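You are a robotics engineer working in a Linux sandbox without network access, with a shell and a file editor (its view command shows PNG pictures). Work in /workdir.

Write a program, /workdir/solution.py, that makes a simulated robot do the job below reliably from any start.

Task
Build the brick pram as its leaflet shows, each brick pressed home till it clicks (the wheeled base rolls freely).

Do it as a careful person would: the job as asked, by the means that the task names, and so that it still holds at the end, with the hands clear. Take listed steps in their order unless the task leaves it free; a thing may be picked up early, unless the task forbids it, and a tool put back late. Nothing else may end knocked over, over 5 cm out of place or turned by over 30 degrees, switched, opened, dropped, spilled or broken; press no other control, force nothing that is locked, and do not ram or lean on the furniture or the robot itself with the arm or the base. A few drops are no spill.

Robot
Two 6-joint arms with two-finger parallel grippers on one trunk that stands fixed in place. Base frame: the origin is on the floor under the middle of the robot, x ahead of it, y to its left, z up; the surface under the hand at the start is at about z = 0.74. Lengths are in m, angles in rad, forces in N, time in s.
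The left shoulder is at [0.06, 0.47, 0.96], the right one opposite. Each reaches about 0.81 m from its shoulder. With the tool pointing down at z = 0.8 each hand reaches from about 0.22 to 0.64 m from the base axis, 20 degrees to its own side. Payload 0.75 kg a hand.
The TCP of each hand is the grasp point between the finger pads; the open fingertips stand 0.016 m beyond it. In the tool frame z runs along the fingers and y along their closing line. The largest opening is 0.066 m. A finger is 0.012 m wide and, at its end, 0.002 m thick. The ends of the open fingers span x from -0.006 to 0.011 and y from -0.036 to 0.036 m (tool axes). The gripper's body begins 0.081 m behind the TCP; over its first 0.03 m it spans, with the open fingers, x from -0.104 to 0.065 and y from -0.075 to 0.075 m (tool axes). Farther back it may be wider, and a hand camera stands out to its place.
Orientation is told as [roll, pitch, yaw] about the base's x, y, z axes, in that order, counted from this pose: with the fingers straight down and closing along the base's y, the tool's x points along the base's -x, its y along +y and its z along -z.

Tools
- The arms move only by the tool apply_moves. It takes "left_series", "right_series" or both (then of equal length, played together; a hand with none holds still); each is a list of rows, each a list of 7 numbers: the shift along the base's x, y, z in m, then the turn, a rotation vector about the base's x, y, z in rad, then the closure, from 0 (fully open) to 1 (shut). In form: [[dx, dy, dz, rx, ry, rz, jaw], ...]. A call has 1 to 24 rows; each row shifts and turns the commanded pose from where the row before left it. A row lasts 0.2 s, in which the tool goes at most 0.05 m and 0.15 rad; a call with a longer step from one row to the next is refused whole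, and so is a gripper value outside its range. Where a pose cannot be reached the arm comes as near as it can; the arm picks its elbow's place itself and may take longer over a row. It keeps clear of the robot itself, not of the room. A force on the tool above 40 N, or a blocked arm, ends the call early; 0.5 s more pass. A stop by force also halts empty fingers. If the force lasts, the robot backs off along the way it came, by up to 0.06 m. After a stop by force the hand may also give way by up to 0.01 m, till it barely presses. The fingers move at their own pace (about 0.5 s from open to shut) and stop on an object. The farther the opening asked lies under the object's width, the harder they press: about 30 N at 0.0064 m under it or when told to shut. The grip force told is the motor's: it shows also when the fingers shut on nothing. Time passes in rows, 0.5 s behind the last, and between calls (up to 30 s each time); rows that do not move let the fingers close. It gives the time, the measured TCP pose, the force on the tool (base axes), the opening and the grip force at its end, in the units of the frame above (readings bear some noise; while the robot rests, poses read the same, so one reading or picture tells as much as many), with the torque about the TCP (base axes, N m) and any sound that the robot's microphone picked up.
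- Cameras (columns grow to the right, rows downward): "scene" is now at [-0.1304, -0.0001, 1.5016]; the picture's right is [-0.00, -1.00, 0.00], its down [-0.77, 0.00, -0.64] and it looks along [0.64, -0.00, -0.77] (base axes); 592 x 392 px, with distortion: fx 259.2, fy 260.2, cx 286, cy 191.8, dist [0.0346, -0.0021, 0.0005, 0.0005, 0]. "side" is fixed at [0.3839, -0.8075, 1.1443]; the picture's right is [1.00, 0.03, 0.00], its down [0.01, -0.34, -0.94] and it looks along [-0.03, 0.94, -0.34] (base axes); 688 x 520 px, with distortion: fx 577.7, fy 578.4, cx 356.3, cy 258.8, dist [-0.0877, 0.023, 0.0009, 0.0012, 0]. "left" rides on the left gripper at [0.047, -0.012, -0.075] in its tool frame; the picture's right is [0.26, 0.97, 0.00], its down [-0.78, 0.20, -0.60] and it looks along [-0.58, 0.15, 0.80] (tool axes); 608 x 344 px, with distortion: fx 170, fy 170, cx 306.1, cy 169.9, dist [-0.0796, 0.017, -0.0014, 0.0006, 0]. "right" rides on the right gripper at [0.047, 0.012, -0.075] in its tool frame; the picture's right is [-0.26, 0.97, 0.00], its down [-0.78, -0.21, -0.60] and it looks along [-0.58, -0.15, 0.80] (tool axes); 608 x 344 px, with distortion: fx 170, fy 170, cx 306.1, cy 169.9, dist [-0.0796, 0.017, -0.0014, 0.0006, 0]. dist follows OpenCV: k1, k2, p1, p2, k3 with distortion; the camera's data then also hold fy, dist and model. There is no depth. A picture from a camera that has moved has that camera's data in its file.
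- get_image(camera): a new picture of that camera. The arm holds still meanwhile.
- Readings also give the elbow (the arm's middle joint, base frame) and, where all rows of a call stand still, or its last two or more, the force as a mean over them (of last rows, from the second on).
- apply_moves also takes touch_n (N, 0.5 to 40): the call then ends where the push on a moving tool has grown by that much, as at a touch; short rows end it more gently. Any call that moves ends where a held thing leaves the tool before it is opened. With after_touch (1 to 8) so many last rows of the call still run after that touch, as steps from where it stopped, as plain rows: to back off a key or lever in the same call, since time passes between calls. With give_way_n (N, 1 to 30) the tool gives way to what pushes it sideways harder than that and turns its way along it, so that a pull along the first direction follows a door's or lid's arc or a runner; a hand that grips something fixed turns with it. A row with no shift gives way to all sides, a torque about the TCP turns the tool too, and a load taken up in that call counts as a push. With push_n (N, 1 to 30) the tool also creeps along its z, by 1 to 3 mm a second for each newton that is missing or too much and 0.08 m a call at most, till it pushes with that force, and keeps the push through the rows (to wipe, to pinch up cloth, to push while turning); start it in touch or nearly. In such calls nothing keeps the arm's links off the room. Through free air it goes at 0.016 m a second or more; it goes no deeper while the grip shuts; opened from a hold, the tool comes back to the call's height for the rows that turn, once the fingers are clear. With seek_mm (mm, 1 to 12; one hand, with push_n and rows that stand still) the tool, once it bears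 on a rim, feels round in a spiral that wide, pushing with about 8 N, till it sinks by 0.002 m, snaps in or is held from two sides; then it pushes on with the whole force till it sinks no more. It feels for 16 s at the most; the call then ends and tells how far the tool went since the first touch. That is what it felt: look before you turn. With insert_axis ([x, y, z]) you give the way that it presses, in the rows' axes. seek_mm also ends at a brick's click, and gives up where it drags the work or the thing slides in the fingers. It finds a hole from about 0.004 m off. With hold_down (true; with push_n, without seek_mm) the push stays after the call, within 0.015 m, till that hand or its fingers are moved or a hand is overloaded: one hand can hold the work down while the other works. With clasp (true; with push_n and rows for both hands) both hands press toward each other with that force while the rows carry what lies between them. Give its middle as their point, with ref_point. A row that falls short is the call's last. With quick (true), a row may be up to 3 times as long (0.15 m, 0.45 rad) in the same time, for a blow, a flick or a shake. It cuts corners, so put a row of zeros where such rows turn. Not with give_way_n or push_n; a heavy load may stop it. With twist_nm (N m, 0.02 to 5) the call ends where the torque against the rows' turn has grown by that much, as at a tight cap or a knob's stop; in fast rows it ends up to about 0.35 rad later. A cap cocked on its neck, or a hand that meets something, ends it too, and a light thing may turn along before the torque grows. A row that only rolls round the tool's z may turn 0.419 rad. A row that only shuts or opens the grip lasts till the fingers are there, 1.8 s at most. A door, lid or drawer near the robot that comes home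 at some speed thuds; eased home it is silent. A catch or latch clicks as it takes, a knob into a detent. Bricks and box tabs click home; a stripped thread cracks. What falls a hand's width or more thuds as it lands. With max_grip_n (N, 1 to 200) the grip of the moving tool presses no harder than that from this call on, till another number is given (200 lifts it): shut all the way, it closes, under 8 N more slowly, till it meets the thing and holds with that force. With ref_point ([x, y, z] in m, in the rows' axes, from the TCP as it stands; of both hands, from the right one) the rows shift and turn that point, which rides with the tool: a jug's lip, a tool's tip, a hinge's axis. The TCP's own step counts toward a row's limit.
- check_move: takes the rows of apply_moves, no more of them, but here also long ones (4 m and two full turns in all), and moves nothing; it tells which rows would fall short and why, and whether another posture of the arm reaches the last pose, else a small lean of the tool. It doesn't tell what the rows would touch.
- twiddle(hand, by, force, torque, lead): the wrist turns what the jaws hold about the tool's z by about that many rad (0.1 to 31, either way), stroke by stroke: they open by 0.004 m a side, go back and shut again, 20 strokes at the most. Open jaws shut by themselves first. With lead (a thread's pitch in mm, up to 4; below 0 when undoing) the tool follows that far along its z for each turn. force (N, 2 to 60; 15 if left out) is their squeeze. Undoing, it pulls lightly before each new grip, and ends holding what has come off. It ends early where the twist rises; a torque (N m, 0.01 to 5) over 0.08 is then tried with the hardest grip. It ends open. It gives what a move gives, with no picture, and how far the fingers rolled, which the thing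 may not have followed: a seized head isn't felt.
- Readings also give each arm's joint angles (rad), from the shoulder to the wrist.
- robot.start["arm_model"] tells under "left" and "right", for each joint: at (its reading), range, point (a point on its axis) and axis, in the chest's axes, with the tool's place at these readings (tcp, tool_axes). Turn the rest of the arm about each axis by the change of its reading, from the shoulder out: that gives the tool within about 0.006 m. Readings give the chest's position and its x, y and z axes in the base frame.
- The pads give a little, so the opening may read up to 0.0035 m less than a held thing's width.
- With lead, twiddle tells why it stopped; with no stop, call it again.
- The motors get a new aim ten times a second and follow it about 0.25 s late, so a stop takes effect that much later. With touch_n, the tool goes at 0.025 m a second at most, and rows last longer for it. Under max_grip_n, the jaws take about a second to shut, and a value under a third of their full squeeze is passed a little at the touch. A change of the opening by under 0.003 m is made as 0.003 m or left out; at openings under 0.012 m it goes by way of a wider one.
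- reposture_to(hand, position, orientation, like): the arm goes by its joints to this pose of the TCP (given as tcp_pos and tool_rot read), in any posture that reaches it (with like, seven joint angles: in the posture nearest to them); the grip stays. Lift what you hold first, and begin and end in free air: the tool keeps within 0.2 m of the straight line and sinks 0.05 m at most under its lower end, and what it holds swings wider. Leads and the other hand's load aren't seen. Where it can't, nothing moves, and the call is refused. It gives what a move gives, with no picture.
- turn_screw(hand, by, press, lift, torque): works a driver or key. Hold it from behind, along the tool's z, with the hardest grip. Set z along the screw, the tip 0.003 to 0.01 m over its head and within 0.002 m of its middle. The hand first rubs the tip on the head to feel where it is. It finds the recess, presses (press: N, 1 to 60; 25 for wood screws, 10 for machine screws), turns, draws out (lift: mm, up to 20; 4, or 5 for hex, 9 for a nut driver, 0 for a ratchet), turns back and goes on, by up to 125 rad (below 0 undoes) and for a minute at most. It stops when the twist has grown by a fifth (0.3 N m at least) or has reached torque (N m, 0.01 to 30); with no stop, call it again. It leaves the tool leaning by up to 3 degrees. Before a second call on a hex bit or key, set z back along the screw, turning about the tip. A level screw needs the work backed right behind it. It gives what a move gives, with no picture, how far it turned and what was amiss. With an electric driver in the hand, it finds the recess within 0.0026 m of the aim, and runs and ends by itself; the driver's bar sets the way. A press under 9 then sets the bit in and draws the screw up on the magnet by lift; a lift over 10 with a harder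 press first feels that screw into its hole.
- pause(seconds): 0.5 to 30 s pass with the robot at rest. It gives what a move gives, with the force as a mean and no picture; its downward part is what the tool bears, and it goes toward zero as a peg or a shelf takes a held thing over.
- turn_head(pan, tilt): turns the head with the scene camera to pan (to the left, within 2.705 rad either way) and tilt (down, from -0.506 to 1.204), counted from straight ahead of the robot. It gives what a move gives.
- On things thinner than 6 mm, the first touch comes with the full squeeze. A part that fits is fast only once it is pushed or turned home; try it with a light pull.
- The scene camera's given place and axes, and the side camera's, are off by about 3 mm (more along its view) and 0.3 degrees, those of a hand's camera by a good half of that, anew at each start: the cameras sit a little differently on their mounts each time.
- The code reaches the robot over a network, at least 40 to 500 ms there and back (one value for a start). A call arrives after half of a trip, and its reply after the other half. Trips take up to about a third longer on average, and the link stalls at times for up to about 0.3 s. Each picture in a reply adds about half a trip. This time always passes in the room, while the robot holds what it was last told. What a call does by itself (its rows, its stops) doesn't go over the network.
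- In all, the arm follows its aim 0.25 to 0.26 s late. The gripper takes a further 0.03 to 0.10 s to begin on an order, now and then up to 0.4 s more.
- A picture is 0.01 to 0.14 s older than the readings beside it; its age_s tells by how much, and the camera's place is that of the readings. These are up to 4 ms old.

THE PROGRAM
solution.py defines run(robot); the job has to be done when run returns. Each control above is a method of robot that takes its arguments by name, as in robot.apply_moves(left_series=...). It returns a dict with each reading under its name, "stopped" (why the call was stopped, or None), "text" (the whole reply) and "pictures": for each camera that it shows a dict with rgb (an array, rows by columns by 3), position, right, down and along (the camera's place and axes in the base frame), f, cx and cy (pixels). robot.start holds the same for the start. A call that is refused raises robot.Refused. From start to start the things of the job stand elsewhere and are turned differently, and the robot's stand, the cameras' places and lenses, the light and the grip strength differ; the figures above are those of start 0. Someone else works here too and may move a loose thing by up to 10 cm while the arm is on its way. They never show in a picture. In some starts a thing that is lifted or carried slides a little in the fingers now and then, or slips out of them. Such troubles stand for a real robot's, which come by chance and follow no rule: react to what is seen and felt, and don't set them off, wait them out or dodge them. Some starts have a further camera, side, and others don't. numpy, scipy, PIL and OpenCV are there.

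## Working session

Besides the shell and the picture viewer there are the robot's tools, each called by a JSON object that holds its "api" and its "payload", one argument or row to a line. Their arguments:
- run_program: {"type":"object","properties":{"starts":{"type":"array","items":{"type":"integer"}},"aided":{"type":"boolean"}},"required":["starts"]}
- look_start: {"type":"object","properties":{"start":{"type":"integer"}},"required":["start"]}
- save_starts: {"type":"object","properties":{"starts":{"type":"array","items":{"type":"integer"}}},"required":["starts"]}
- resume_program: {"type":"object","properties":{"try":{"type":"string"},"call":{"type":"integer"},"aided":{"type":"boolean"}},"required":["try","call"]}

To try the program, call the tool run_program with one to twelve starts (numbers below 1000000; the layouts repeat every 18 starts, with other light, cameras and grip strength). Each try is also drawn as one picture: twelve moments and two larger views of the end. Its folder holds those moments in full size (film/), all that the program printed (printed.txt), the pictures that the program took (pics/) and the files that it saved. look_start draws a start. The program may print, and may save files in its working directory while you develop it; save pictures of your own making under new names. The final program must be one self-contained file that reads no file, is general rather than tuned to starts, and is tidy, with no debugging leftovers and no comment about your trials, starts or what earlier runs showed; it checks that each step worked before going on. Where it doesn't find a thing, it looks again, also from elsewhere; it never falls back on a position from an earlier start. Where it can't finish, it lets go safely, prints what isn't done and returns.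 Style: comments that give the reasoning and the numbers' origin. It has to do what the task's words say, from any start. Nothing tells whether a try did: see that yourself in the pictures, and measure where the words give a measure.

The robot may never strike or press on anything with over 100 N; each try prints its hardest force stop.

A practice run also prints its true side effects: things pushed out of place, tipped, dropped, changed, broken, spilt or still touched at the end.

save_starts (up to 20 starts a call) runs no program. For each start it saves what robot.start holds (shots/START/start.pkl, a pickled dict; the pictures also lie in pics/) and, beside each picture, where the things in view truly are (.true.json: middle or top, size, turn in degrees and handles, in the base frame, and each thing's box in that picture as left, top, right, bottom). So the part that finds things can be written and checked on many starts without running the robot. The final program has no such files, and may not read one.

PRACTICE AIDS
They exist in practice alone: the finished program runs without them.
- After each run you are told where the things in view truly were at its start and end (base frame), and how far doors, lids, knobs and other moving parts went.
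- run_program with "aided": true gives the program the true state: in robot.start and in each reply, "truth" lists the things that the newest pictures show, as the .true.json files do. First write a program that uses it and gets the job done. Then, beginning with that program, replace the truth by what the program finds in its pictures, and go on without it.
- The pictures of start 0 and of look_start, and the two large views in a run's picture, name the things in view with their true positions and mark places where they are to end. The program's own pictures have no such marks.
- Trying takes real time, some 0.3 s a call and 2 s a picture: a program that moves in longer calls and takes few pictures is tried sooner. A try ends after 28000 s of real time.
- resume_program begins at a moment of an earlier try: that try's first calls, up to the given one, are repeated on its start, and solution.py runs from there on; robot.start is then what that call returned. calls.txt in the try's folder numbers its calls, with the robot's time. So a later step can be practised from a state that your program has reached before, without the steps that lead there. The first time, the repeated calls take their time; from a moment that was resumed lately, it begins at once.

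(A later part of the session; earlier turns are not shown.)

```bash
cd /workdir; ls; wc -l src/*.py; ls runs | tail -5
```

```text
__pycache__
build.sh
pics
pram.py
runs
shots
solution.py
src
start0
tmp
   82 src/a_head.py
  272 src/b_shapes.py
  264 src/c_vision.py
  134 src/d_survey.py
  215 src/e_arm.py
  110 src/f_hand.py
  250 src/g_plan.py
  303 src/h_skills.py
   71 src/i_main.py
 1701 total
015_start0
016_start0
017_start0
017_start3
018_start0
```

```bash
cd /workdir; cat src/a_head.py src/b_shapes.py
```

```text
"""Builds the brick pram of the leaflet, brick by brick, in the leaflet's order.

For each brick the scene camera surveys the table, an arm and a grip are chosen that suit both
the brick and its place, and the hand camera guides the pick and the setting down.  The arms are
too soft to be trusted to a millimetre, so all fine work goes by the pose of the held brick
against the pram, both measured in one picture.  Then the brick is pressed till it clicks.

Units are m, rad and N.  Poses are 4 x 4 matrices, small changes of pose are 6-vectors (shift,
rotation vector).
"""
import itertools
from collections import namedtuple

import cv2
import numpy as np
from scipy.ndimage import gaussian_filter1d
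from scipy.spatial import ConvexHull
from scipy.spatial.transform import Rotation

MM = 0.001
DEG = np.pi / 180
X, Y, Z = np.eye(3)


class Setback(Exception):
    """A step did not work out; the robot tidies up, looks again and plans anew."""


# ---------------------------------------------------------------------------------------------
# Poses
# ---------------------------------------------------------------------------------------------

def turn(vector):
    return cv2.Rodrigues(np.asarray(vector, float))[0]


def rotvec(R):
    return Rotation.from_matrix(R).as_rotvec()


def pose(R=np.eye(3), p=(0, 0, 0)):
    T = np.eye(4)
    T[:3, :3], T[:3, 3] = R, p
    return T


def inverse(T):
    return pose(T[:3, :3].T, -T[:3, :3].T @ T[:3, 3])


def apply(T, points):
    return points @ T[:3, :3].T + T[:3, 3]


def nudged(T, change):
    """T after a change that is given in its own axes."""
    return T @ pose(turn(change[3:]), change[:3])


def offset(A, B):
    """The change that takes A to B, in A's axes."""
    D = inverse(A) @ B
    return np.r_[D[:3, 3], rotvec(D[:3, :3])]


def moved(T, shift=(0, 0, 0), yaw=0.0):
    """T shifted along the base's axes and turned about the vertical through its origin."""
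    return pose(turn(Z * yaw) @ T[:3, :3], T[:3, 3] + shift)


def spread(shift, angle):
    return np.array([shift] * 3 + [angle] * 3)


def unit(v):
    return v / np.linalg.norm(v)


def ramp(value, low, high):
    return np.clip((value - low) / (high - low), 0, 1)


# ---------------------------------------------------------------------------------------------
# The bricks and the leaflet.  All sizes were measured on the set, in close pictures.
# A brick's frame lies in the middle of its underside, x across it and y along it.  The pram's
# frame lies in the middle of the base's deck, x from the hood to the handle.
# ---------------------------------------------------------------------------------------------

PITCH, BRICK, PLATE = 16 * MM, 19.2 * MM, 6.4 * MM
SEAM = 0.26 * MM                        # a brick's side stands this far inside the stud grid
STUD_RADIUS, STUD_BORE, STUD_HEIGHT = 4.69 * MM, 2.56 * MM, 4.13 * MM
ROUND_RADIUS, SLOPE_LIP = 7.62 * MM, 6.2 * MM
DECK_HEIGHT, DECK_THICKNESS = 32 * MM, 9.96 * MM
WHEEL_AT = np.array([32.9, 33.9, -17.9]) * MM       # middle of a wheel's inner face
WHEEL_RADIUS, WHEEL_WIDTH = 13.7 * MM, 12.2 * MM

Kind = namedtuple("Kind", "name colour across along height form")
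BASE = Kind("wheeled base", "dark", 6, 4, DECK_THICKNESS, "base")
WHITE_2X4 = Kind("white 2x4", "white", 2, 4, BRICK, "box")
BLUE_2X4 = Kind("blue 2x4", "blue", 2, 4, BRICK, "box")
PINK_PLATE = Kind("pink 2x2 plate", "pink", 2, 2, PLATE, "box")
WHITE_2X2 = Kind("white 2x2", "white", 2, 2, BRICK, "box")
BLUE_1X4 = Kind("blue 1x4", "blue", 1, 4, BRICK, "box")
RED_2X4 = Kind("red 2x4", "red", 2, 4, BRICK, "box")
RED_SLOPE = Kind("red slope", "red", 2, 4, BRICK, "slope")
YELLOW_ROUND = Kind("yellow round", "yellow", 1, 1, BRICK, "round")
YELLOW_1X4 = Kind("yellow 1x4", "yellow", 1, 4, BRICK, "box")
BLACK_PLATE = Kind("black 1x4 plate", "dark", 1, 4, PLATE, "box")


class Slot:
    """A brick's place on the pram.

    row, column: of its middle, in studs from the hood's right corner; layer: bricks under it.
    closing: the pram's axis along which the fingers close, so that they miss the neighbours.
    berth: the side (x, y) to keep to on the way down, away from those neighbours.
    """

    def __init__(self, step, kind, row, column, layer, yaw, closing, berth=(0, 0)):
        self.step, self.kind, self.closing, self.berth = step, kind, closing, np.array(berth)
        self.pose = pose(turn(Z * yaw * DEG),
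                         ((row - 2.5) * PITCH, (column - 1.5) * PITCH, layer * BRICK))

    def __str__(self):
        return f"{self.kind.name} of step {self.step}"


# The leaflet; its step 1 is the bare base.  Within a step the order is such that no brick goes
# down between two others, and the slots of one line may be filled in either order.  The handle
# stands outside the axle: fingers that close along x keep the pram from tipping under it.
LEAFLET = [
    [Slot(2, WHITE_2X4, 2.5, 1.5, 0, 0, X)],
    [Slot(2, BLUE_2X4, 0.5, 1.5, 0, 0, Y, (-1, 0)), Slot(2, BLUE_2X4, 4.5, 1.5, 0, 0, Y, (1, 0))],
    [Slot(3, PINK_PLATE, 4.5, 1.5, 1, 0, Y)],
    [Slot(3, WHITE_2X2, 2.5, 1.5, 1, 0, Y, (-1, 0))],
    [Slot(4, BLUE_1X4, 3.5, 0, 1, 90, X, (0, -1)), Slot(4, BLUE_1X4, 3.5, 3, 1, 90, X, (0, 1))],
    [Slot(5, RED_2X4, 0.5, 1.5, 1, 0, Y, (-1, 0))],
    [Slot(6, RED_2X4, 0.5, 1.5, 2, 0, Y)],
    [Slot(7, RED_SLOPE, 0.5, 1.5, 3, 180, Y)],
    [Slot(8, YELLOW_ROUND, 5, 0, 2, 0, X), Slot(8, YELLOW_ROUND, 5, 3, 2, 0, X)],
    [Slot(9, YELLOW_1X4, 5, 1.5, 3, 0, X)],
    [Slot(10, BLACK_PLATE, 5, 1.5, 4, 0, X)],
]

LINE, STUD_RIM, STUD_HOLE, CURVE = range(4)         # sorts of edge


def half_size(kind):
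    if kind.form == "round":
        return np.array([ROUND_RADIUS, ROUND_RADIUS, kind.height / 2])
    return np.array([kind.across * PITCH / 2 - SEAM, kind.along * PITCH / 2 - SEAM,
                     kind.height / 2])


class Shape:
    """Bricks as prisms and cylinders: their edges, what they hide and the room they take."""

    def __init__(self, parts=()):
        self.lines = []         # (end, end)
        self.prisms = []        # the planes of each, pointing outward
        self.cylinders = []     # (foot, axis, radius, length, is a stud)
        self.patches = []       # (colour, corners) of each convex piece
        studs = [stud for kind, T in parts for stud in self._add(kind, T)]
        if studs:
            feet, axes = np.array(studs).transpose(1, 0, 2)
            bare = self.distance(feet + axes * STUD_HEIGHT / 2) > 0
            self.cylinders += [(foot, axis, STUD_RADIUS, STUD_HEIGHT, True)
                               for foot, axis in zip(feet[bare], axes[bare])]

    def _add(self, kind, T):
        """Adds a part's body and gives its studs."""
        a, b, _ = half_size(kind)
        h = kind.height
        if kind.form == "base":
            for side in itertools.product((-1, 1), (-1, 1), (1,)):
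                self._add_cylinder(kind.colour, apply(T, WHEEL_AT * side), T[:3, 1] * side[1],
                                   WHEEL_RADIUS, WHEEL_WIDTH)
            T = T @ pose(p=-Z * h)
        if kind.form == "round":
            self._add_cylinder(kind.colour, T[:3, 3], T[:3, 2], a, h)
        else:
            top = [(a, SLOPE_LIP), (0, h)] if kind.form == "slope" else [(a, h)]
            profile = [(-a, 0), (a, 0), *top, (-a, h)]
            near, far = (apply(T, np.array([(x, y, z) for x, z in profile])) for y in (-b, b))
            for i in range(len(profile)):
                self.lines += [(near[i - 1], near[i]), (far[i - 1], far[i]), (near[i], far[i])]
            corners = np.vstack([near, far])
            self.prisms.append(np.unique(ConvexHull(corners).equations.round(7), axis=0))
            self.patches.append((kind.colour, corners))
        rows = np.arange(1 if kind.form == "slope" else kind.across) - (kind.across - 1) / 2
        columns = np.arange(kind.along) - (kind.along - 1) / 2
        return [(apply(T, np.array([i * PITCH, j * PITCH, h])), T[:3, 2])
                for i in rows for j in columns]

    def _add_cylinder(self, colour, foot, axis, radius, length):
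        self.cylinders.append((foot, axis, radius, length, False))
        u = unit(np.cross(axis, X + 2 * Y + 3 * Z))
        angles = np.arange(12)[:, None] * 30 * DEG
        rim = foot + radius * (np.cos(angles) * u + np.sin(angles) * np.cross(axis, u))
        self.patches.append((colour, np.vstack([rim, rim + axis * length])))

    def _cylinder_arrays(self):
        return [np.array([c[i] for c in self.cylinders]) for i in range(4)]

    def corners(self):
        return np.vstack([corners for _, corners in self.patches])

    def distance(self, points):
        """How far each point is outside the shape at least; below 0 inside."""
        gaps = [(points @ planes[:, :3].T + planes[:, 3]).max(1) for planes in self.prisms]
        if self.cylinders:
            foot, axis, radius, length = self._cylinder_arrays()
            arm = points[:, None] - foot
            along = (arm * axis).sum(2)
            across = np.sqrt(np.maximum((arm * arm).sum(2) - along ** 2, 0))
            gaps.append(np.maximum(across - radius, np.maximum(-along, along - length)).min(1))
        return np.min(gaps, axis=0)

    def hides(self, eye, points, margin=0.0):
        """Which points the shape covers, grown by margin.  It counts as a hair smaller, to spare
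        its own edges."""
        hair, start = 0.05 * MM - margin, 0.3 * MM
        ray = eye - points
        ray /= np.linalg.norm(ray, axis=1)[:, None]
        hidden = np.zeros(len(points), bool)
        for planes in self.prisms:
            slope = ray @ planes[:, :3].T + 1e-9
            t = -(points @ planes[:, :3].T + planes[:, 3] + hair) / slope
            enter = np.maximum(np.where(slope < 0, t, -1).max(1), start)
            hidden |= np.where(slope > 0, t, 1).min(1) > enter
        if self.cylinders:
            foot, axis, radius, length = self._cylinder_arrays()
            arm = points[:, None] - foot
            along, slope = (arm * axis).sum(2), ray @ axis.T + 1e-9
            a = 1 - slope ** 2 + 1e-8
            b = np.einsum("nkj,nj->nk", arm, ray) - along * slope
            c = (arm * arm).sum(2) - along ** 2 - (radius - hair - 0.05 * MM) ** 2
            root = np.sqrt(np.maximum(b * b - a * c, 0))
            ends = np.sort([(hair - along) / slope, (length - hair - along) / slope], axis=0)
            enter = np.maximum(np.maximum((-b - root) / a, ends[0]), start)
            hidden |= (np.minimum((-b + root) / a, ends[1]) > enter).any(1)
        return hidden

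    def edges(self, eye, spacing):
        """Points on the edges seen from eye: place, tangent, number of their stretch, sort."""
        pieces = []

        def add(points, tangents, sort, per_stretch):
            n = len(points)
            first = pieces[-1][2][-1] + 1 if pieces else 0
            stretch = first + np.arange(n) * max(1, round(n / per_stretch)) // n
            pieces.append((points, np.broadcast_to(tangents, (n, 3)), stretch, np.full(n, sort)))

        def add_line(a, b, sort):
            n = max(1, int(np.linalg.norm(b - a) / spacing) - 1)
            add(a + (b - a) * np.arange(1, n + 1)[:, None] / (n + 1), unit(b - a), sort, 6)

        def add_ring(middle, u, v, radius, sort, per_stretch):
            n = max(10, int(2 * np.pi * radius / spacing))
            angles = (np.arange(n)[:, None] + 0.5) * 2 * np.pi / n
            cos, sin = np.cos(angles), np.sin(angles)
            add(middle + radius * (cos * u + sin * v), cos * v - sin * u, sort, per_stretch)

        for a, b in self.lines:
            add_line(a, b, LINE)
        for foot, axis, radius, length, is_stud in self.cylinders:
            sideways = eye - foot - axis * (axis @ (eye - foot))
            u, ratio = unit(sideways), radius / np.linalg.norm(sideways)
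            v, top = np.cross(axis, u), foot + axis * length
            if is_stud:
                add_ring(top, u, v, radius, STUD_RIM, 99)
                add_ring(top, u, v, STUD_BORE, STUD_HOLE, 99)
                continue
            add_ring(foot, u, v, radius, CURVE, 4)
            add_ring(top, u, v, radius, CURVE, 4)
            for side in (-1, 1) if ratio < 1 else ():
                flank = radius * (u * ratio + side * v * np.sqrt(1 - ratio ** 2))
                add_line(foot + flank, top + flank, CURVE)
        points, tangents, stretches, sorts = map(np.concatenate, zip(*pieces))
        seen = ~self.hides(eye, points)
        return points[seen], tangents[seen], stretches[seen], sorts[seen]


SHAPES = {slot.kind: Shape([(slot.kind, np.eye(4))]) for line in LEAFLET for slot in line}


def pram_shape(slots):
    return Shape([(BASE, np.eye(4))] + [(slot.kind, slot.pose) for slot in slots])


def symmetries(kind):
    """The turns about its z after which a brick looks the same (a round one: some of them)."""
    count = {"slope": 1, "round": 12}.get(kind.form, 4 if kind.across == kind.along else 2)
    return [pose(turn(Z * 2 * np.pi * i / count)) for i in range(count)]


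def rests(kind):
    """The ways a brick can lie, the upright one first, with its middle over the origin."""
    turns = [0 * X, -90 * Y, 180 * X]
    if kind.form != "round" and kind.along > kind.across:
        turns += [90 * X, -90 * X] if kind.form == "slope" else [90 * X]
    poses = []
    for vector in turns:
        R = turn(vector * DEG)
        on_studs = STUD_HEIGHT if R[2, 2] < -0.5 else 0
        height = np.abs(R[2]) @ half_size(kind) + on_studs
        poses.append(pose(R, Z * height - R[:, 2] * kind.height / 2))
    return poses


# ---------------------------------------------------------------------------------------------
# The gripper, in the tool's frame.  The task gives the body's size; the fingers were measured
# in the hand cameras' pictures at several openings.
# ---------------------------------------------------------------------------------------------

FULL_OPENING = 66 * MM
TIP = np.array([3.5, 0, 15.7]) * MM     # midway between the fingertips
TIP_HALF_WIDTH, TIP_THICKNESS = 4.8 * MM, 2.2 * MM
TOOL_DOWN = np.diag([-1.0, 1.0, -1.0])  # the tool's axes at roll = pitch = yaw = 0


def finger_section(opening, side, height):
    """The corners of a finger, which is a wedge, at a height over its tip: the camera's side
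    inside and outside, then the far side inside and outside."""
    inner, outer = opening / 2 + 0.1 * height, opening / 2 + TIP_THICKNESS + 0.42 * height
    near, far = TIP[0] + TIP_HALF_WIDTH + 0.2 * height, TIP[0] - TIP_HALF_WIDTH - 0.36 * height
    return np.array([(x, side * y, TIP[2] - height) for x in (near, far) for y in (inner, outer)])


def finger_knuckle(opening, side):
    """The corners of the bulge at the finger's root, next to the camera."""
    return np.array([(x * MM, side * (opening / 2 + y * MM), z * MM) for y in (3.5, 27)
                     for x, z in ((19, -40), (28, -44), (33, -52), (33, -64), (-28, -58))])


def finger_outline(opening):
    """The three edges of each fingertip that stand out against the table."""
    shape = Shape()
    for side in (-1, 1):
        tip, up = finger_section(opening, side, 0), finger_section(opening, side, 27 * MM)
        shape.lines += [(tip[0], tip[2]), (tip[1], up[1]), (tip[2], up[2])]
    return shape


def gripper_points(opening):
    points = []
    for side, height in itertools.product((-1, 1), (0, 3, 6, 10, 15, 21, 28, 36, 46, 58, 72)):
        corners = finger_section(opening, side, height * MM)
        points += [corners[:2] + t * (corners[2:] - corners[:2]) for t in (0, 0.25, 0.5, 0.75, 1)]
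    for xs, z in (((-45, -20, 0, 20, 45, 65), -81), ((-104, -85, -65), -109)):
        points.append(np.array([(x, y, z) for x in xs for y in range(-75, 76, 25)]) * MM)
    return np.vstack(points)
```

```bash
cd /workdir; cat src/c_vision.py src/d_survey.py
```

```text
# ---------------------------------------------------------------------------------------------
# Pictures: colours give a thing's place to some millimetres, edges to a tenth of one.
# ---------------------------------------------------------------------------------------------

def sample(image, pixels):
    flat = pixels.reshape(-1, pixels.shape[-2], 2).astype(np.float32)
    values = cv2.remap(image, flat[..., 0], flat[..., 1], cv2.INTER_LINEAR,
                       borderMode=cv2.BORDER_REPLICATE)
    return values.reshape(*pixels.shape[:-1], -1)


def fill_hull(canvas, pixels, value):
    hull = cv2.convexHull(np.rint(np.clip(pixels, -2000, 2000) * 16).astype(np.int32))
    cv2.fillConvexPoly(canvas, hull, value, shift=4)


def grown(mask, pixels):
    disc = cv2.getStructuringElement(cv2.MORPH_ELLIPSE, (2 * pixels + 1, 2 * pixels + 1))
    return cv2.dilate(mask, disc)


class View:
    """A picture with its camera.  blind is 1 on the pixels that are to be left out; screens are
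    the things (shape, pose, margin) that may stand before what is looked for."""

    def __init__(self, picture):
        self.image = np.asarray(picture["rgb"], np.float32)
        self.size = np.array(self.image.shape[1::-1])
        u, _, v = np.linalg.svd(np.array([picture[k] for k in ("right", "down", "along")]).T)
        self.pose = pose(u @ v, picture["position"])
        self.focal = np.array([picture["f"], picture.get("fy", picture["f"])])
        self.centre = np.array([picture["cx"], picture["cy"]])
        self.distortion = np.array(picture.get("dist", [0] * 5), float)
        self.blind = np.zeros(self.image.shape[:2], np.float32)
        self.smooth = cv2.GaussianBlur(self.image, (0, 0), 0.6)
        self.gradient = [cv2.Sobel(self.smooth, cv2.CV_32F, i, 1 - i) / 8 for i in (1, 0)]
        self.colours, self.screens = {}, []

    def project(self, T, points):
        """The pixels of points that are given in the frame T."""
        seen = apply(inverse(self.pose) @ T, points)
        x, y = np.moveaxis(seen[..., :2] / np.maximum(seen[..., 2:], MM), -1, 0)
        k1, k2, p1, p2, k3 = self.distortion
        r = np.minimum(x * x + y * y, 6.0)      # the lens model holds only inside the picture
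        gain = 1 + r * (k1 + r * (k2 + r * k3))
        return np.stack([x * gain + 2 * p1 * x * y + p2 * (r + 2 * x * x),
                         y * gain + 2 * p2 * x * y + p1 * (r + 2 * y * y)], -1) \
            * self.focal + self.centre

    def on_level(self, pixel, z):
        """The point at the height z that a pixel shows."""
        matrix = pose(np.diag([*self.focal, 1]))[:3, :3]
        matrix[:2, 2] = self.centre
        ray = cv2.undistortPoints(np.array([[pixel]], float), matrix, self.distortion)[0, 0]
        ray = self.pose[:3, :3] @ np.r_[ray, 1]
        return self.pose[:3, 3] + ray * (z - self.pose[2, 3]) / min(ray[2], -0.05)

    def silhouette(self, shape, T):
        mask = np.zeros_like(self.blind)
        for _, corners in shape.patches:
            fill_hull(mask, self.project(T, corners), 1)
        return mask

    def board_colour(self):
        """The colour of the birch board, or None if too little of it is in view."""
        red, green, blue = np.moveaxis(self.smooth + 1, 2, 0)
        birch = ((red > 1.06 * green) & (red < 1.42 * green) & (blue > 0.56 * green)
                 & (blue < 0.86 * green) & (green > 80) & (self.blind == 0))
        if birch.sum() < 1500:
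            return None
        pixels = self.smooth[birch]
        unclipped = pixels[pixels[:, 0] <= max(245, np.percentile(pixels[:, 0], 10))]
        return np.median(unclipped / unclipped[:, 1:2], axis=0) * np.median(pixels[:, 1])

    def sort_colours(self, board):
        """Tells for each pixel, from 0 to 1, how much it is of each colour.  Ratios to the
        board's colour cancel light and colour cast.  On that scale grey lies at red -0.16, blue
        0.27, and each limit lies where a blurred border is half brick and half board."""
        logs = np.log((self.smooth + 10) / (board + 10)).astype(np.float32)
        red, blue, light = logs[..., 0] - logs[..., 1], logs[..., 2] - logs[..., 1], logs.mean(2)
        from_grey, green = np.hypot(red + 0.16, blue - 0.27), -red - blue
        self.colours = {
            "blue": ramp(blue, 0.33, 0.5) * ramp(red, 0.05, -0.08),
            "red": ramp(red, 0.17, 0.43) * ramp(blue, 0.45, 0.35) * ramp(blue, -0.3, -0.15),
            "pink": ramp(red, 0.04, 0.14) * ramp(red, 0.6, 0.45) * ramp(blue, 0.16, 0.3)
            * ramp(light, -0.6, -0.35),
            "yellow": ramp(blue, -0.15, -0.35) * ramp(red, 0.5, 0.35),
            "white": ramp(from_grey, 0.19, 0.11) * ramp(green, 0, -0.06) * ramp(light, -0.5, -0.25),
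            "dark": ramp(from_grey, 0.36, 0.26) * ramp(green, 0.08, 0.02)
            * ramp(light, -0.3, -0.6),
            "board": ramp(np.hypot(red, blue), 0.2, 0.14) * ramp(light, -0.6, -0.4),
            "table": ramp(green, 0.04, 0.08) * ramp(red, -0.12, -0.18) * ramp(light, -0.8, -0.6),
        }


Sighting = namedtuple("Sighting", "pose score fill")


def spot(view, shape, T, yaws, radius):
    """Slides and turns the shape's coloured silhouette over the picture, up to radius from T
    and at T's height.  score: the pixels that fit less those that don't, and less the same colour
    all round it, so that a wide area of that colour scores 0; fill: the score per pixel."""
    middle = apply(T, shape.corners().mean(0))
    pixel = view.project(np.eye(4), middle)
    scale = view.focal[0] / np.linalg.norm(middle - view.pose[:3, 3])
    slide, margin = int(np.ceil(radius * scale)), int(np.ceil(4 * MM * scale))
    half = int(min(np.abs(view.project(T, shape.corners()) - pixel).max() * 1.4, 200)) + margin + 3
    size, corner = 2 * half + 1, np.rint(pixel).astype(int) - half
    window = np.float32([[1, 0, slide - corner[0]], [0, 1, slide - corner[1]]])
    names = list(dict.fromkeys(colour for colour, _ in shape.patches))
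    *layers, seen = [cv2.warpAffine(layer * (1 - view.blind), window, (size + 2 * slide,) * 2)
                     for layer in [view.colours[name] for name in names] + [1]]
    best = None
    for yaw in yaws:
        turned = pose(p=middle) @ pose(turn(Z * yaw)) @ pose(p=-middle) @ T
        eye = apply(inverse(turned), view.pose[:3, 3])
        canvas = np.zeros((3 * size, 3 * size), np.uint8)       # drawn finer, for soft borders
        for colour, corners in sorted(shape.patches,
                                      key=lambda patch: -np.linalg.norm(patch[1].mean(0) - eye)):
            fill_hull(canvas, 3 * (view.project(turned, corners) - corner) + 1,
                      1 + names.index(colour))
        masks = [cv2.resize(np.float32(canvas == 1 + i), (size, size),
                            interpolation=cv2.INTER_AREA) for i in range(len(names))]
        whole = sum(masks)
        ring = grown(whole, margin + 1) - grown(whole, 1)
        masks[0] = masks[0] - 0.5 * ring * masks[0].sum() / max(ring.sum(), 1)
        scores = sum(cv2.matchTemplate(layer, kernel, cv2.TM_CCORR) for layer, kernel
                     in zip(layers + [seen], [2 * mask for mask in masks] + [-whole]))
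        _, score, _, (u, v) = cv2.minMaxLoc(scores)
        if best is None or score > best.score:
            area = max((seen[v:v + size, u:u + size] * whole).sum(), 0.2 * whole.sum(), 1)
            shift = view.on_level(pixel + (u - slide, v - slide), middle[2]) \
                - view.on_level(pixel, middle[2])
            best = Sighting(moved(turned, shift), score, score / area)
    return best


class Outline:
    """The visible edges of a shape at the pose T, two pixels apart, and how they move with T."""

    def __init__(self, view, shape, T):
        eye = apply(inverse(T), view.pose[:3, 3])
        points, tangents, stretches, sorts = shape.edges(
            eye, 2 * np.linalg.norm(eye) / view.focal[0])
        pixels = view.project(T, points)
        free = ((pixels > 3) & (pixels < view.size - 4)).all(1) \
            & (sample(view.blind, pixels)[:, 0] < 0.1)
        for screen, at, margin in view.screens:
            free &= ~screen.hides(apply(inverse(at), view.pose[:3, 3]),
                                  apply(inverse(at) @ T, points), margin)
        if free.sum() < 20:
            raise Setback("too little of it is in view")
        points, self.pixels, self.sorts = points[free], pixels[free], sorts[free]
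        self.stretches = np.unique(stretches[free], return_inverse=True)[1]
        along = view.project(T, points + 0.1 * MM * tangents[free]) - self.pixels
        self.tangents = along / (np.linalg.norm(along, axis=1)[:, None] + 1e-12)
        self.normals = self.tangents[:, ::-1] * (-1, 1)
        self.motion = np.stack([view.project(nudged(T, 1e-5 * change), points) - self.pixels
                                for change in np.eye(6)], 2) / 1e-5
        self.motion_across = np.einsum("ni,nik->nk", self.normals, self.motion)
        members = np.float32(self.stretches == np.arange(self.stretches.max() + 1)[:, None])
        self.counts = members.sum(1)
        self.mean = members / self.counts[:, None]      # averages over each stretch
        self.stretch_sorts = np.rint(self.mean @ self.sorts)

    def contrast(self, view, chosen, shifts):
        """The step in colour across the chosen stretches, at each of the shifts of their
        points.  The mean over a stretch keeps faint edges and loses the grain."""
        points = chosen[self.stretches]
        at = self.pixels[points, None] + (shifts if shifts.ndim == 2 else shifts[points])
        steps = sum(sample(view.gradient[i], at) * self.normals[points, i, None, None]
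                    for i in (0, 1))
        means = self.mean[chosen][:, points] @ steps.reshape(len(steps), -1)
        return np.linalg.norm(means.reshape(len(means), -1, 3), axis=2)


def search(view, shape, T, guess, sigma, reach=14):
    """The pose, up to reach pixels from T, at which the edges have most contrast.  Random poses
    are scored on tables of contrast that are blurred less and less, and the best are varied."""
    outline = Outline(view, shape, T)
    sides = np.isin(outline.stretch_sorts, (LINE, CURVE))
    holes = outline.stretch_sorts == STUD_HOLE
    if not sides.any():
        raise Setback("none of its sides is in view")
    steps = np.arange(-reach, reach + 0.1, 0.5)
    contrast = outline.contrast(view, sides, steps[:, None] * outline.normals[:, None])
    contrast = np.maximum(0, contrast - 0.8 * gaussian_filter1d(contrast, 4, mode="nearest"))
    side_table = contrast / (contrast + 2.5) * outline.counts[sides, None]
    side_motion = outline.mean[sides] @ outline.motion_across
    if holes.any():
        grid = np.stack(np.meshgrid(steps[::2], steps[::2]), -1)
        contrast = outline.contrast(view, holes, grid.reshape(-1, 2))
        hole_table = (contrast / (contrast + 10) * outline.counts[holes, None]).reshape(
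            -1, *grid.shape[:2])
        hole_motion = np.einsum("gn,nik->gik", outline.mean[holes], outline.motion)
    expected = offset(T, guess)
    stiffness = (side_motion.T * outline.counts[sides]) @ side_motion / outline.counts[sides].sum()
    random = np.random.default_rng(0)
    changes = expected + random.normal(size=(6000, 6)) * sigma
    for blur, keep in ((2, 150), (1.6, 100), (1.3, 60), (1, 40), (0.8, 20), (0.6, 10), (0.4, 3)):
        table = gaussian_filter1d(side_table, 2 * blur)
        i = np.clip(np.rint((changes @ side_motion.T + reach) * 2), 0, 4 * reach).astype(int)
        scores = table[np.arange(len(table)), i].sum(1)
        scores -= (((changes - expected) / sigma) ** 2).sum(1)
        if holes.any():
            table = gaussian_filter1d(gaussian_filter1d(hole_table, blur, 1), blur, 2)
            i = np.rint(np.einsum("dk,gik->dgi", changes, hole_motion) + reach)
            i = np.clip(i, 0, 2 * reach).astype(int)
            scores += table[np.arange(len(table)), i[..., 1], i[..., 0]].sum(1)
        best = changes[np.argsort(-scores)[:keep]]
        scatter = np.linalg.cholesky(np.linalg.inv(stiffness / (0.45 * blur) ** 2
                                                   + np.diag(4 / sigma ** 2)))
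        changes = np.vstack([best, best[random.integers(keep, size=2000)]
                             + random.normal(size=(2000, 6)) @ scatter.T])
    return nudged(T, best[0])


def refine(view, shape, T, guess, sigma):
    """Pulls the edges onto the nearest steps in colour, to a fraction of a pixel."""
    prior = np.diag(1 / sigma ** 2)
    for reach in (2.5, 1.5, 1.5):
        outline = Outline(view, shape, T)
        steps = np.arange(-reach - 1.5, reach + 1.6, 0.5)
        across = outline.pixels[:, None] + steps[:, None] * outline.normals[:, None]
        profile = sum(sample(view.image, across + i * outline.tangents[:, None])
                      for i in (-1, 0, 1)) / 3
        slope = np.linalg.norm(profile[:, 3:] + profile[:, 2:-1] - profile[:, 1:-2]
                               - profile[:, :-3], axis=2) / 2
        before, here, after = slope[:, :-2], slope[:, 1:-1], slope[:, 2:]
        peaks = (steps[1:-4] + steps[4:-1]) / 2 \
            + 0.25 * (before - after) / np.minimum(before - 2 * here + after, -1e-6)
        strength = ((here >= before) & (here > after)) * here ** 2 / (here ** 2 + 12 ** 2)
        # Shading shifts the edges of round things, so they count less than straight ones.
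        trust = np.array([1, 0.3, 0.5, 0.5])[outline.sorts]
        motion, change = outline.motion_across, np.zeros(6)
        for width in reach * np.array([0.6, 0.45, 0.33, 0.33]):
            miss = (peaks - (motion @ change)[:, None]) / width
            weights = strength * np.exp(-0.5 * np.minimum(miss ** 2, 50))
            total = weights.sum(1)
            wanted = (weights * peaks).sum(1) / (total + 1e-9)
            weighted = motion.T * np.minimum(total, 1) * trust / max(1, 2 * width) ** 2
            change = np.linalg.solve(weighted @ motion + prior,
                                     weighted @ wanted + prior @ offset(T, guess))
        T = nudged(T, change)
    return T


def support(view, shape, T):
    """For each edge point of the shape, from 0 to 1, whether the picture has an edge there."""
    outline = Outline(view, shape, T)
    steps = np.arange(-3, 3.1, 0.5)
    contrast = outline.contrast(view, outline.counts > 0, steps[:, None] * outline.normals[:, None])
    on = contrast[:, np.abs(steps) < 0.6].max(1)
    beside = contrast[:, np.abs(steps) > 1.4].mean(1)
    return ramp(on - beside, 0.3, 2.5)[outline.stretches]


def locate(view, shape, guess, sigma):
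    T = search(view, shape, guess, guess, sigma)
    if sigma[0] > 2.5 * MM:     # after a long step the edges' motion has to be reckoned anew
        T = search(view, shape, T, guess, sigma)
    return refine(view, shape, T, guess, sigma)


# ---------------------------------------------------------------------------------------------
# The table as the scene camera sees it
# ---------------------------------------------------------------------------------------------

TABLE_Z = 0.74                  # as the task gives it
BOARD_Z = TABLE_Z + 9 * MM      # the board on which the set is laid out
# The part of the table that the arms reach, beyond the robot's own platform (x from, x to, y).
REACH_NEAR, REACH_FAR, REACH_WIDE = 0.19, 0.74, 0.70
PLATFORM_Z = 0.85
CLEAR_Z = BOARD_Z + 0.16        # with its TCP this high a hand passes over the finished pram


class Item:
    """A loose brick.  inspected: a hand camera has seen which one it is and how it lies."""

    def __init__(self, kind, T, inspected=False):
        self.kind, self.pose, self.inspected = kind, T, inspected
        self.shape = SHAPES[kind]

    def middle(self):
        return apply(self.pose, Z * self.kind.height / 2)

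    def upright(self):
        return self.pose[2, 2] > 0.9


class Table:
    def __init__(self):
        self.board = None               # its corners (x, y)
        self.built = []                 # the slots that are filled
        self.pram = pram_shape([])
        self.pram_pose = None
        self.items = []

    def inside_board(self, point):
        """The point's distance from the board's edge; below 0 beside the board."""
        return cv2.pointPolygonTest(self.board, (float(point[0]), float(point[1])), True)

    def level(self, point):
        return BOARD_Z if self.inside_board(point) > 0 else TABLE_Z

    def missing(self):
        return [slot for line in LEAFLET for slot in line if slot not in self.built]

    def fill(self, slot):
        self.built.append(slot)
        self.pram = pram_shape(self.built)

    def survey(self, view):
        self._limit(view, REACH_FAR)
        colour = view.board_colour()
        if colour is None:
            raise Setback("the board is not in view")
        view.sort_colours(colour)
        self._find_board(view)
        self._limit(view, self.board[:, 0].max() + 0.02)    # the leaflet lies behind the board
        top = np.vstack([self._patch(view, "table"), self._patch(view, "board")])
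        view.blind[:] = 1
        fill_hull(view.blind, top, 0)
        self._find_pram(view)
        taken = grown(view.silhouette(self.pram, self.pram_pose), 1)
        known, self.items = self.items, []
        for colour in sorted({slot.kind.colour for slot in self.missing()}):
            view.colours[colour] *= 1 - taken
            self._find_bricks(view, colour, known)

    @staticmethod
    def _limit(view, far):
        corners = [(x, y * REACH_WIDE, TABLE_Z) for x in (REACH_NEAR, far) for y in (-1, 0, 1)]
        view.blind[:] = 1
        fill_hull(view.blind, view.project(np.eye(4), np.array(corners)), 0)

    @staticmethod
    def _patch(view, colour):
        """The border pixels of the largest patch of a colour."""
        mask = np.uint8(view.colours[colour] * (1 - view.blind) > 0.5)
        mask = cv2.morphologyEx(mask, cv2.MORPH_OPEN, np.ones((3, 3), np.uint8))
        _, labels = cv2.connectedComponents(grown(mask, 2))
        sizes = np.bincount(labels[mask > 0], minlength=1)
        if sizes.max() < 1000:
            raise Setback(f"the {colour} is not in view")
        return cv2.convexHull(cv2.findNonZero(mask * (labels == sizes.argmax())))[:, 0]

    def _find_board(self, view):
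        border = self._patch(view, "board")
        points = np.float32([view.on_level(pixel, BOARD_Z)[:2] for pixel in border])
        self.board = cv2.boxPoints(cv2.minAreaRect(points))

    def _find_pram(self, view):
        T = self.pram_pose
        if T is None:
            T = pose(p=(*self.board.mean(0), BOARD_Z + DECK_HEIGHT))
        # The bare base looks the same from both ends; its end next to the robot gets the hood.
        widest = 180 if len(self.built) > 3 else 80
        for yaws, radius in (([0], 0.3), (range(-widest, widest + 1, 10), 0.03),
                             (range(-6, 7, 2), 0.01)):
            T, _, fill = spot(view, self.pram, T, np.array(yaws) * DEG, radius)
        if fill < 0.3:
            raise Setback("the pram is not in view")
        self.pram_pose = T

    def _find_bricks(self, view, colour, known):
        """Explains a colour's patches by the missing bricks, always taking the best fit next."""
        kinds = [slot.kind for slot in self.missing() if slot.kind.colour == colour]
        while kinds:
            patches = np.uint8(view.colours[colour] * (1 - view.blind) > 0.5)
            count, _, stats, centres = cv2.connectedComponentsWithStats(patches)
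            found = []
            for i in sorted(range(1, count), key=lambda i: -stats[i, cv2.CC_STAT_AREA])[:6]:
                point = view.on_level(centres[i], BOARD_Z + BRICK / 2)
                for kind in dict.fromkeys(kinds):
                    point = view.on_level(centres[i], self.level(point) + kind.height / 2)
                    sighting = Sighting(pose(p=point - Z * kind.height / 2), 0, 0)
                    span = 360 // len(symmetries(kind))
                    for yaws, radius in ((range(0, span, 15), 0.04), (range(-9, 10, 3), 0.004)):
                        sighting = spot(view, SHAPES[kind], sighting.pose,
                                        np.array(yaws) * DEG, radius)
                    # From some sides the slope looks like a plain brick, so it chooses last.
                    rank = sighting.score * (0.7 if kind.form == "slope" else 1)
                    if sighting.fill > 0.1:
                        found.append((rank, Item(kind, sighting.pose)))
            if not found:
                return
            item = max(found, key=lambda entry: entry[0])[1]
            view.colours[colour] *= 1 - grown(view.silhouette(item.shape, item.pose), 1)
            # What a hand camera saw from close by holds as long as the brick stays in its place.
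            for old in known:
                if (old.inspected and old.kind in kinds
                        and np.linalg.norm((old.middle() - item.middle())[:2]) < 8 * MM):
                    item = old
            kinds.remove(item.kind)
            self.items.append(item)
```

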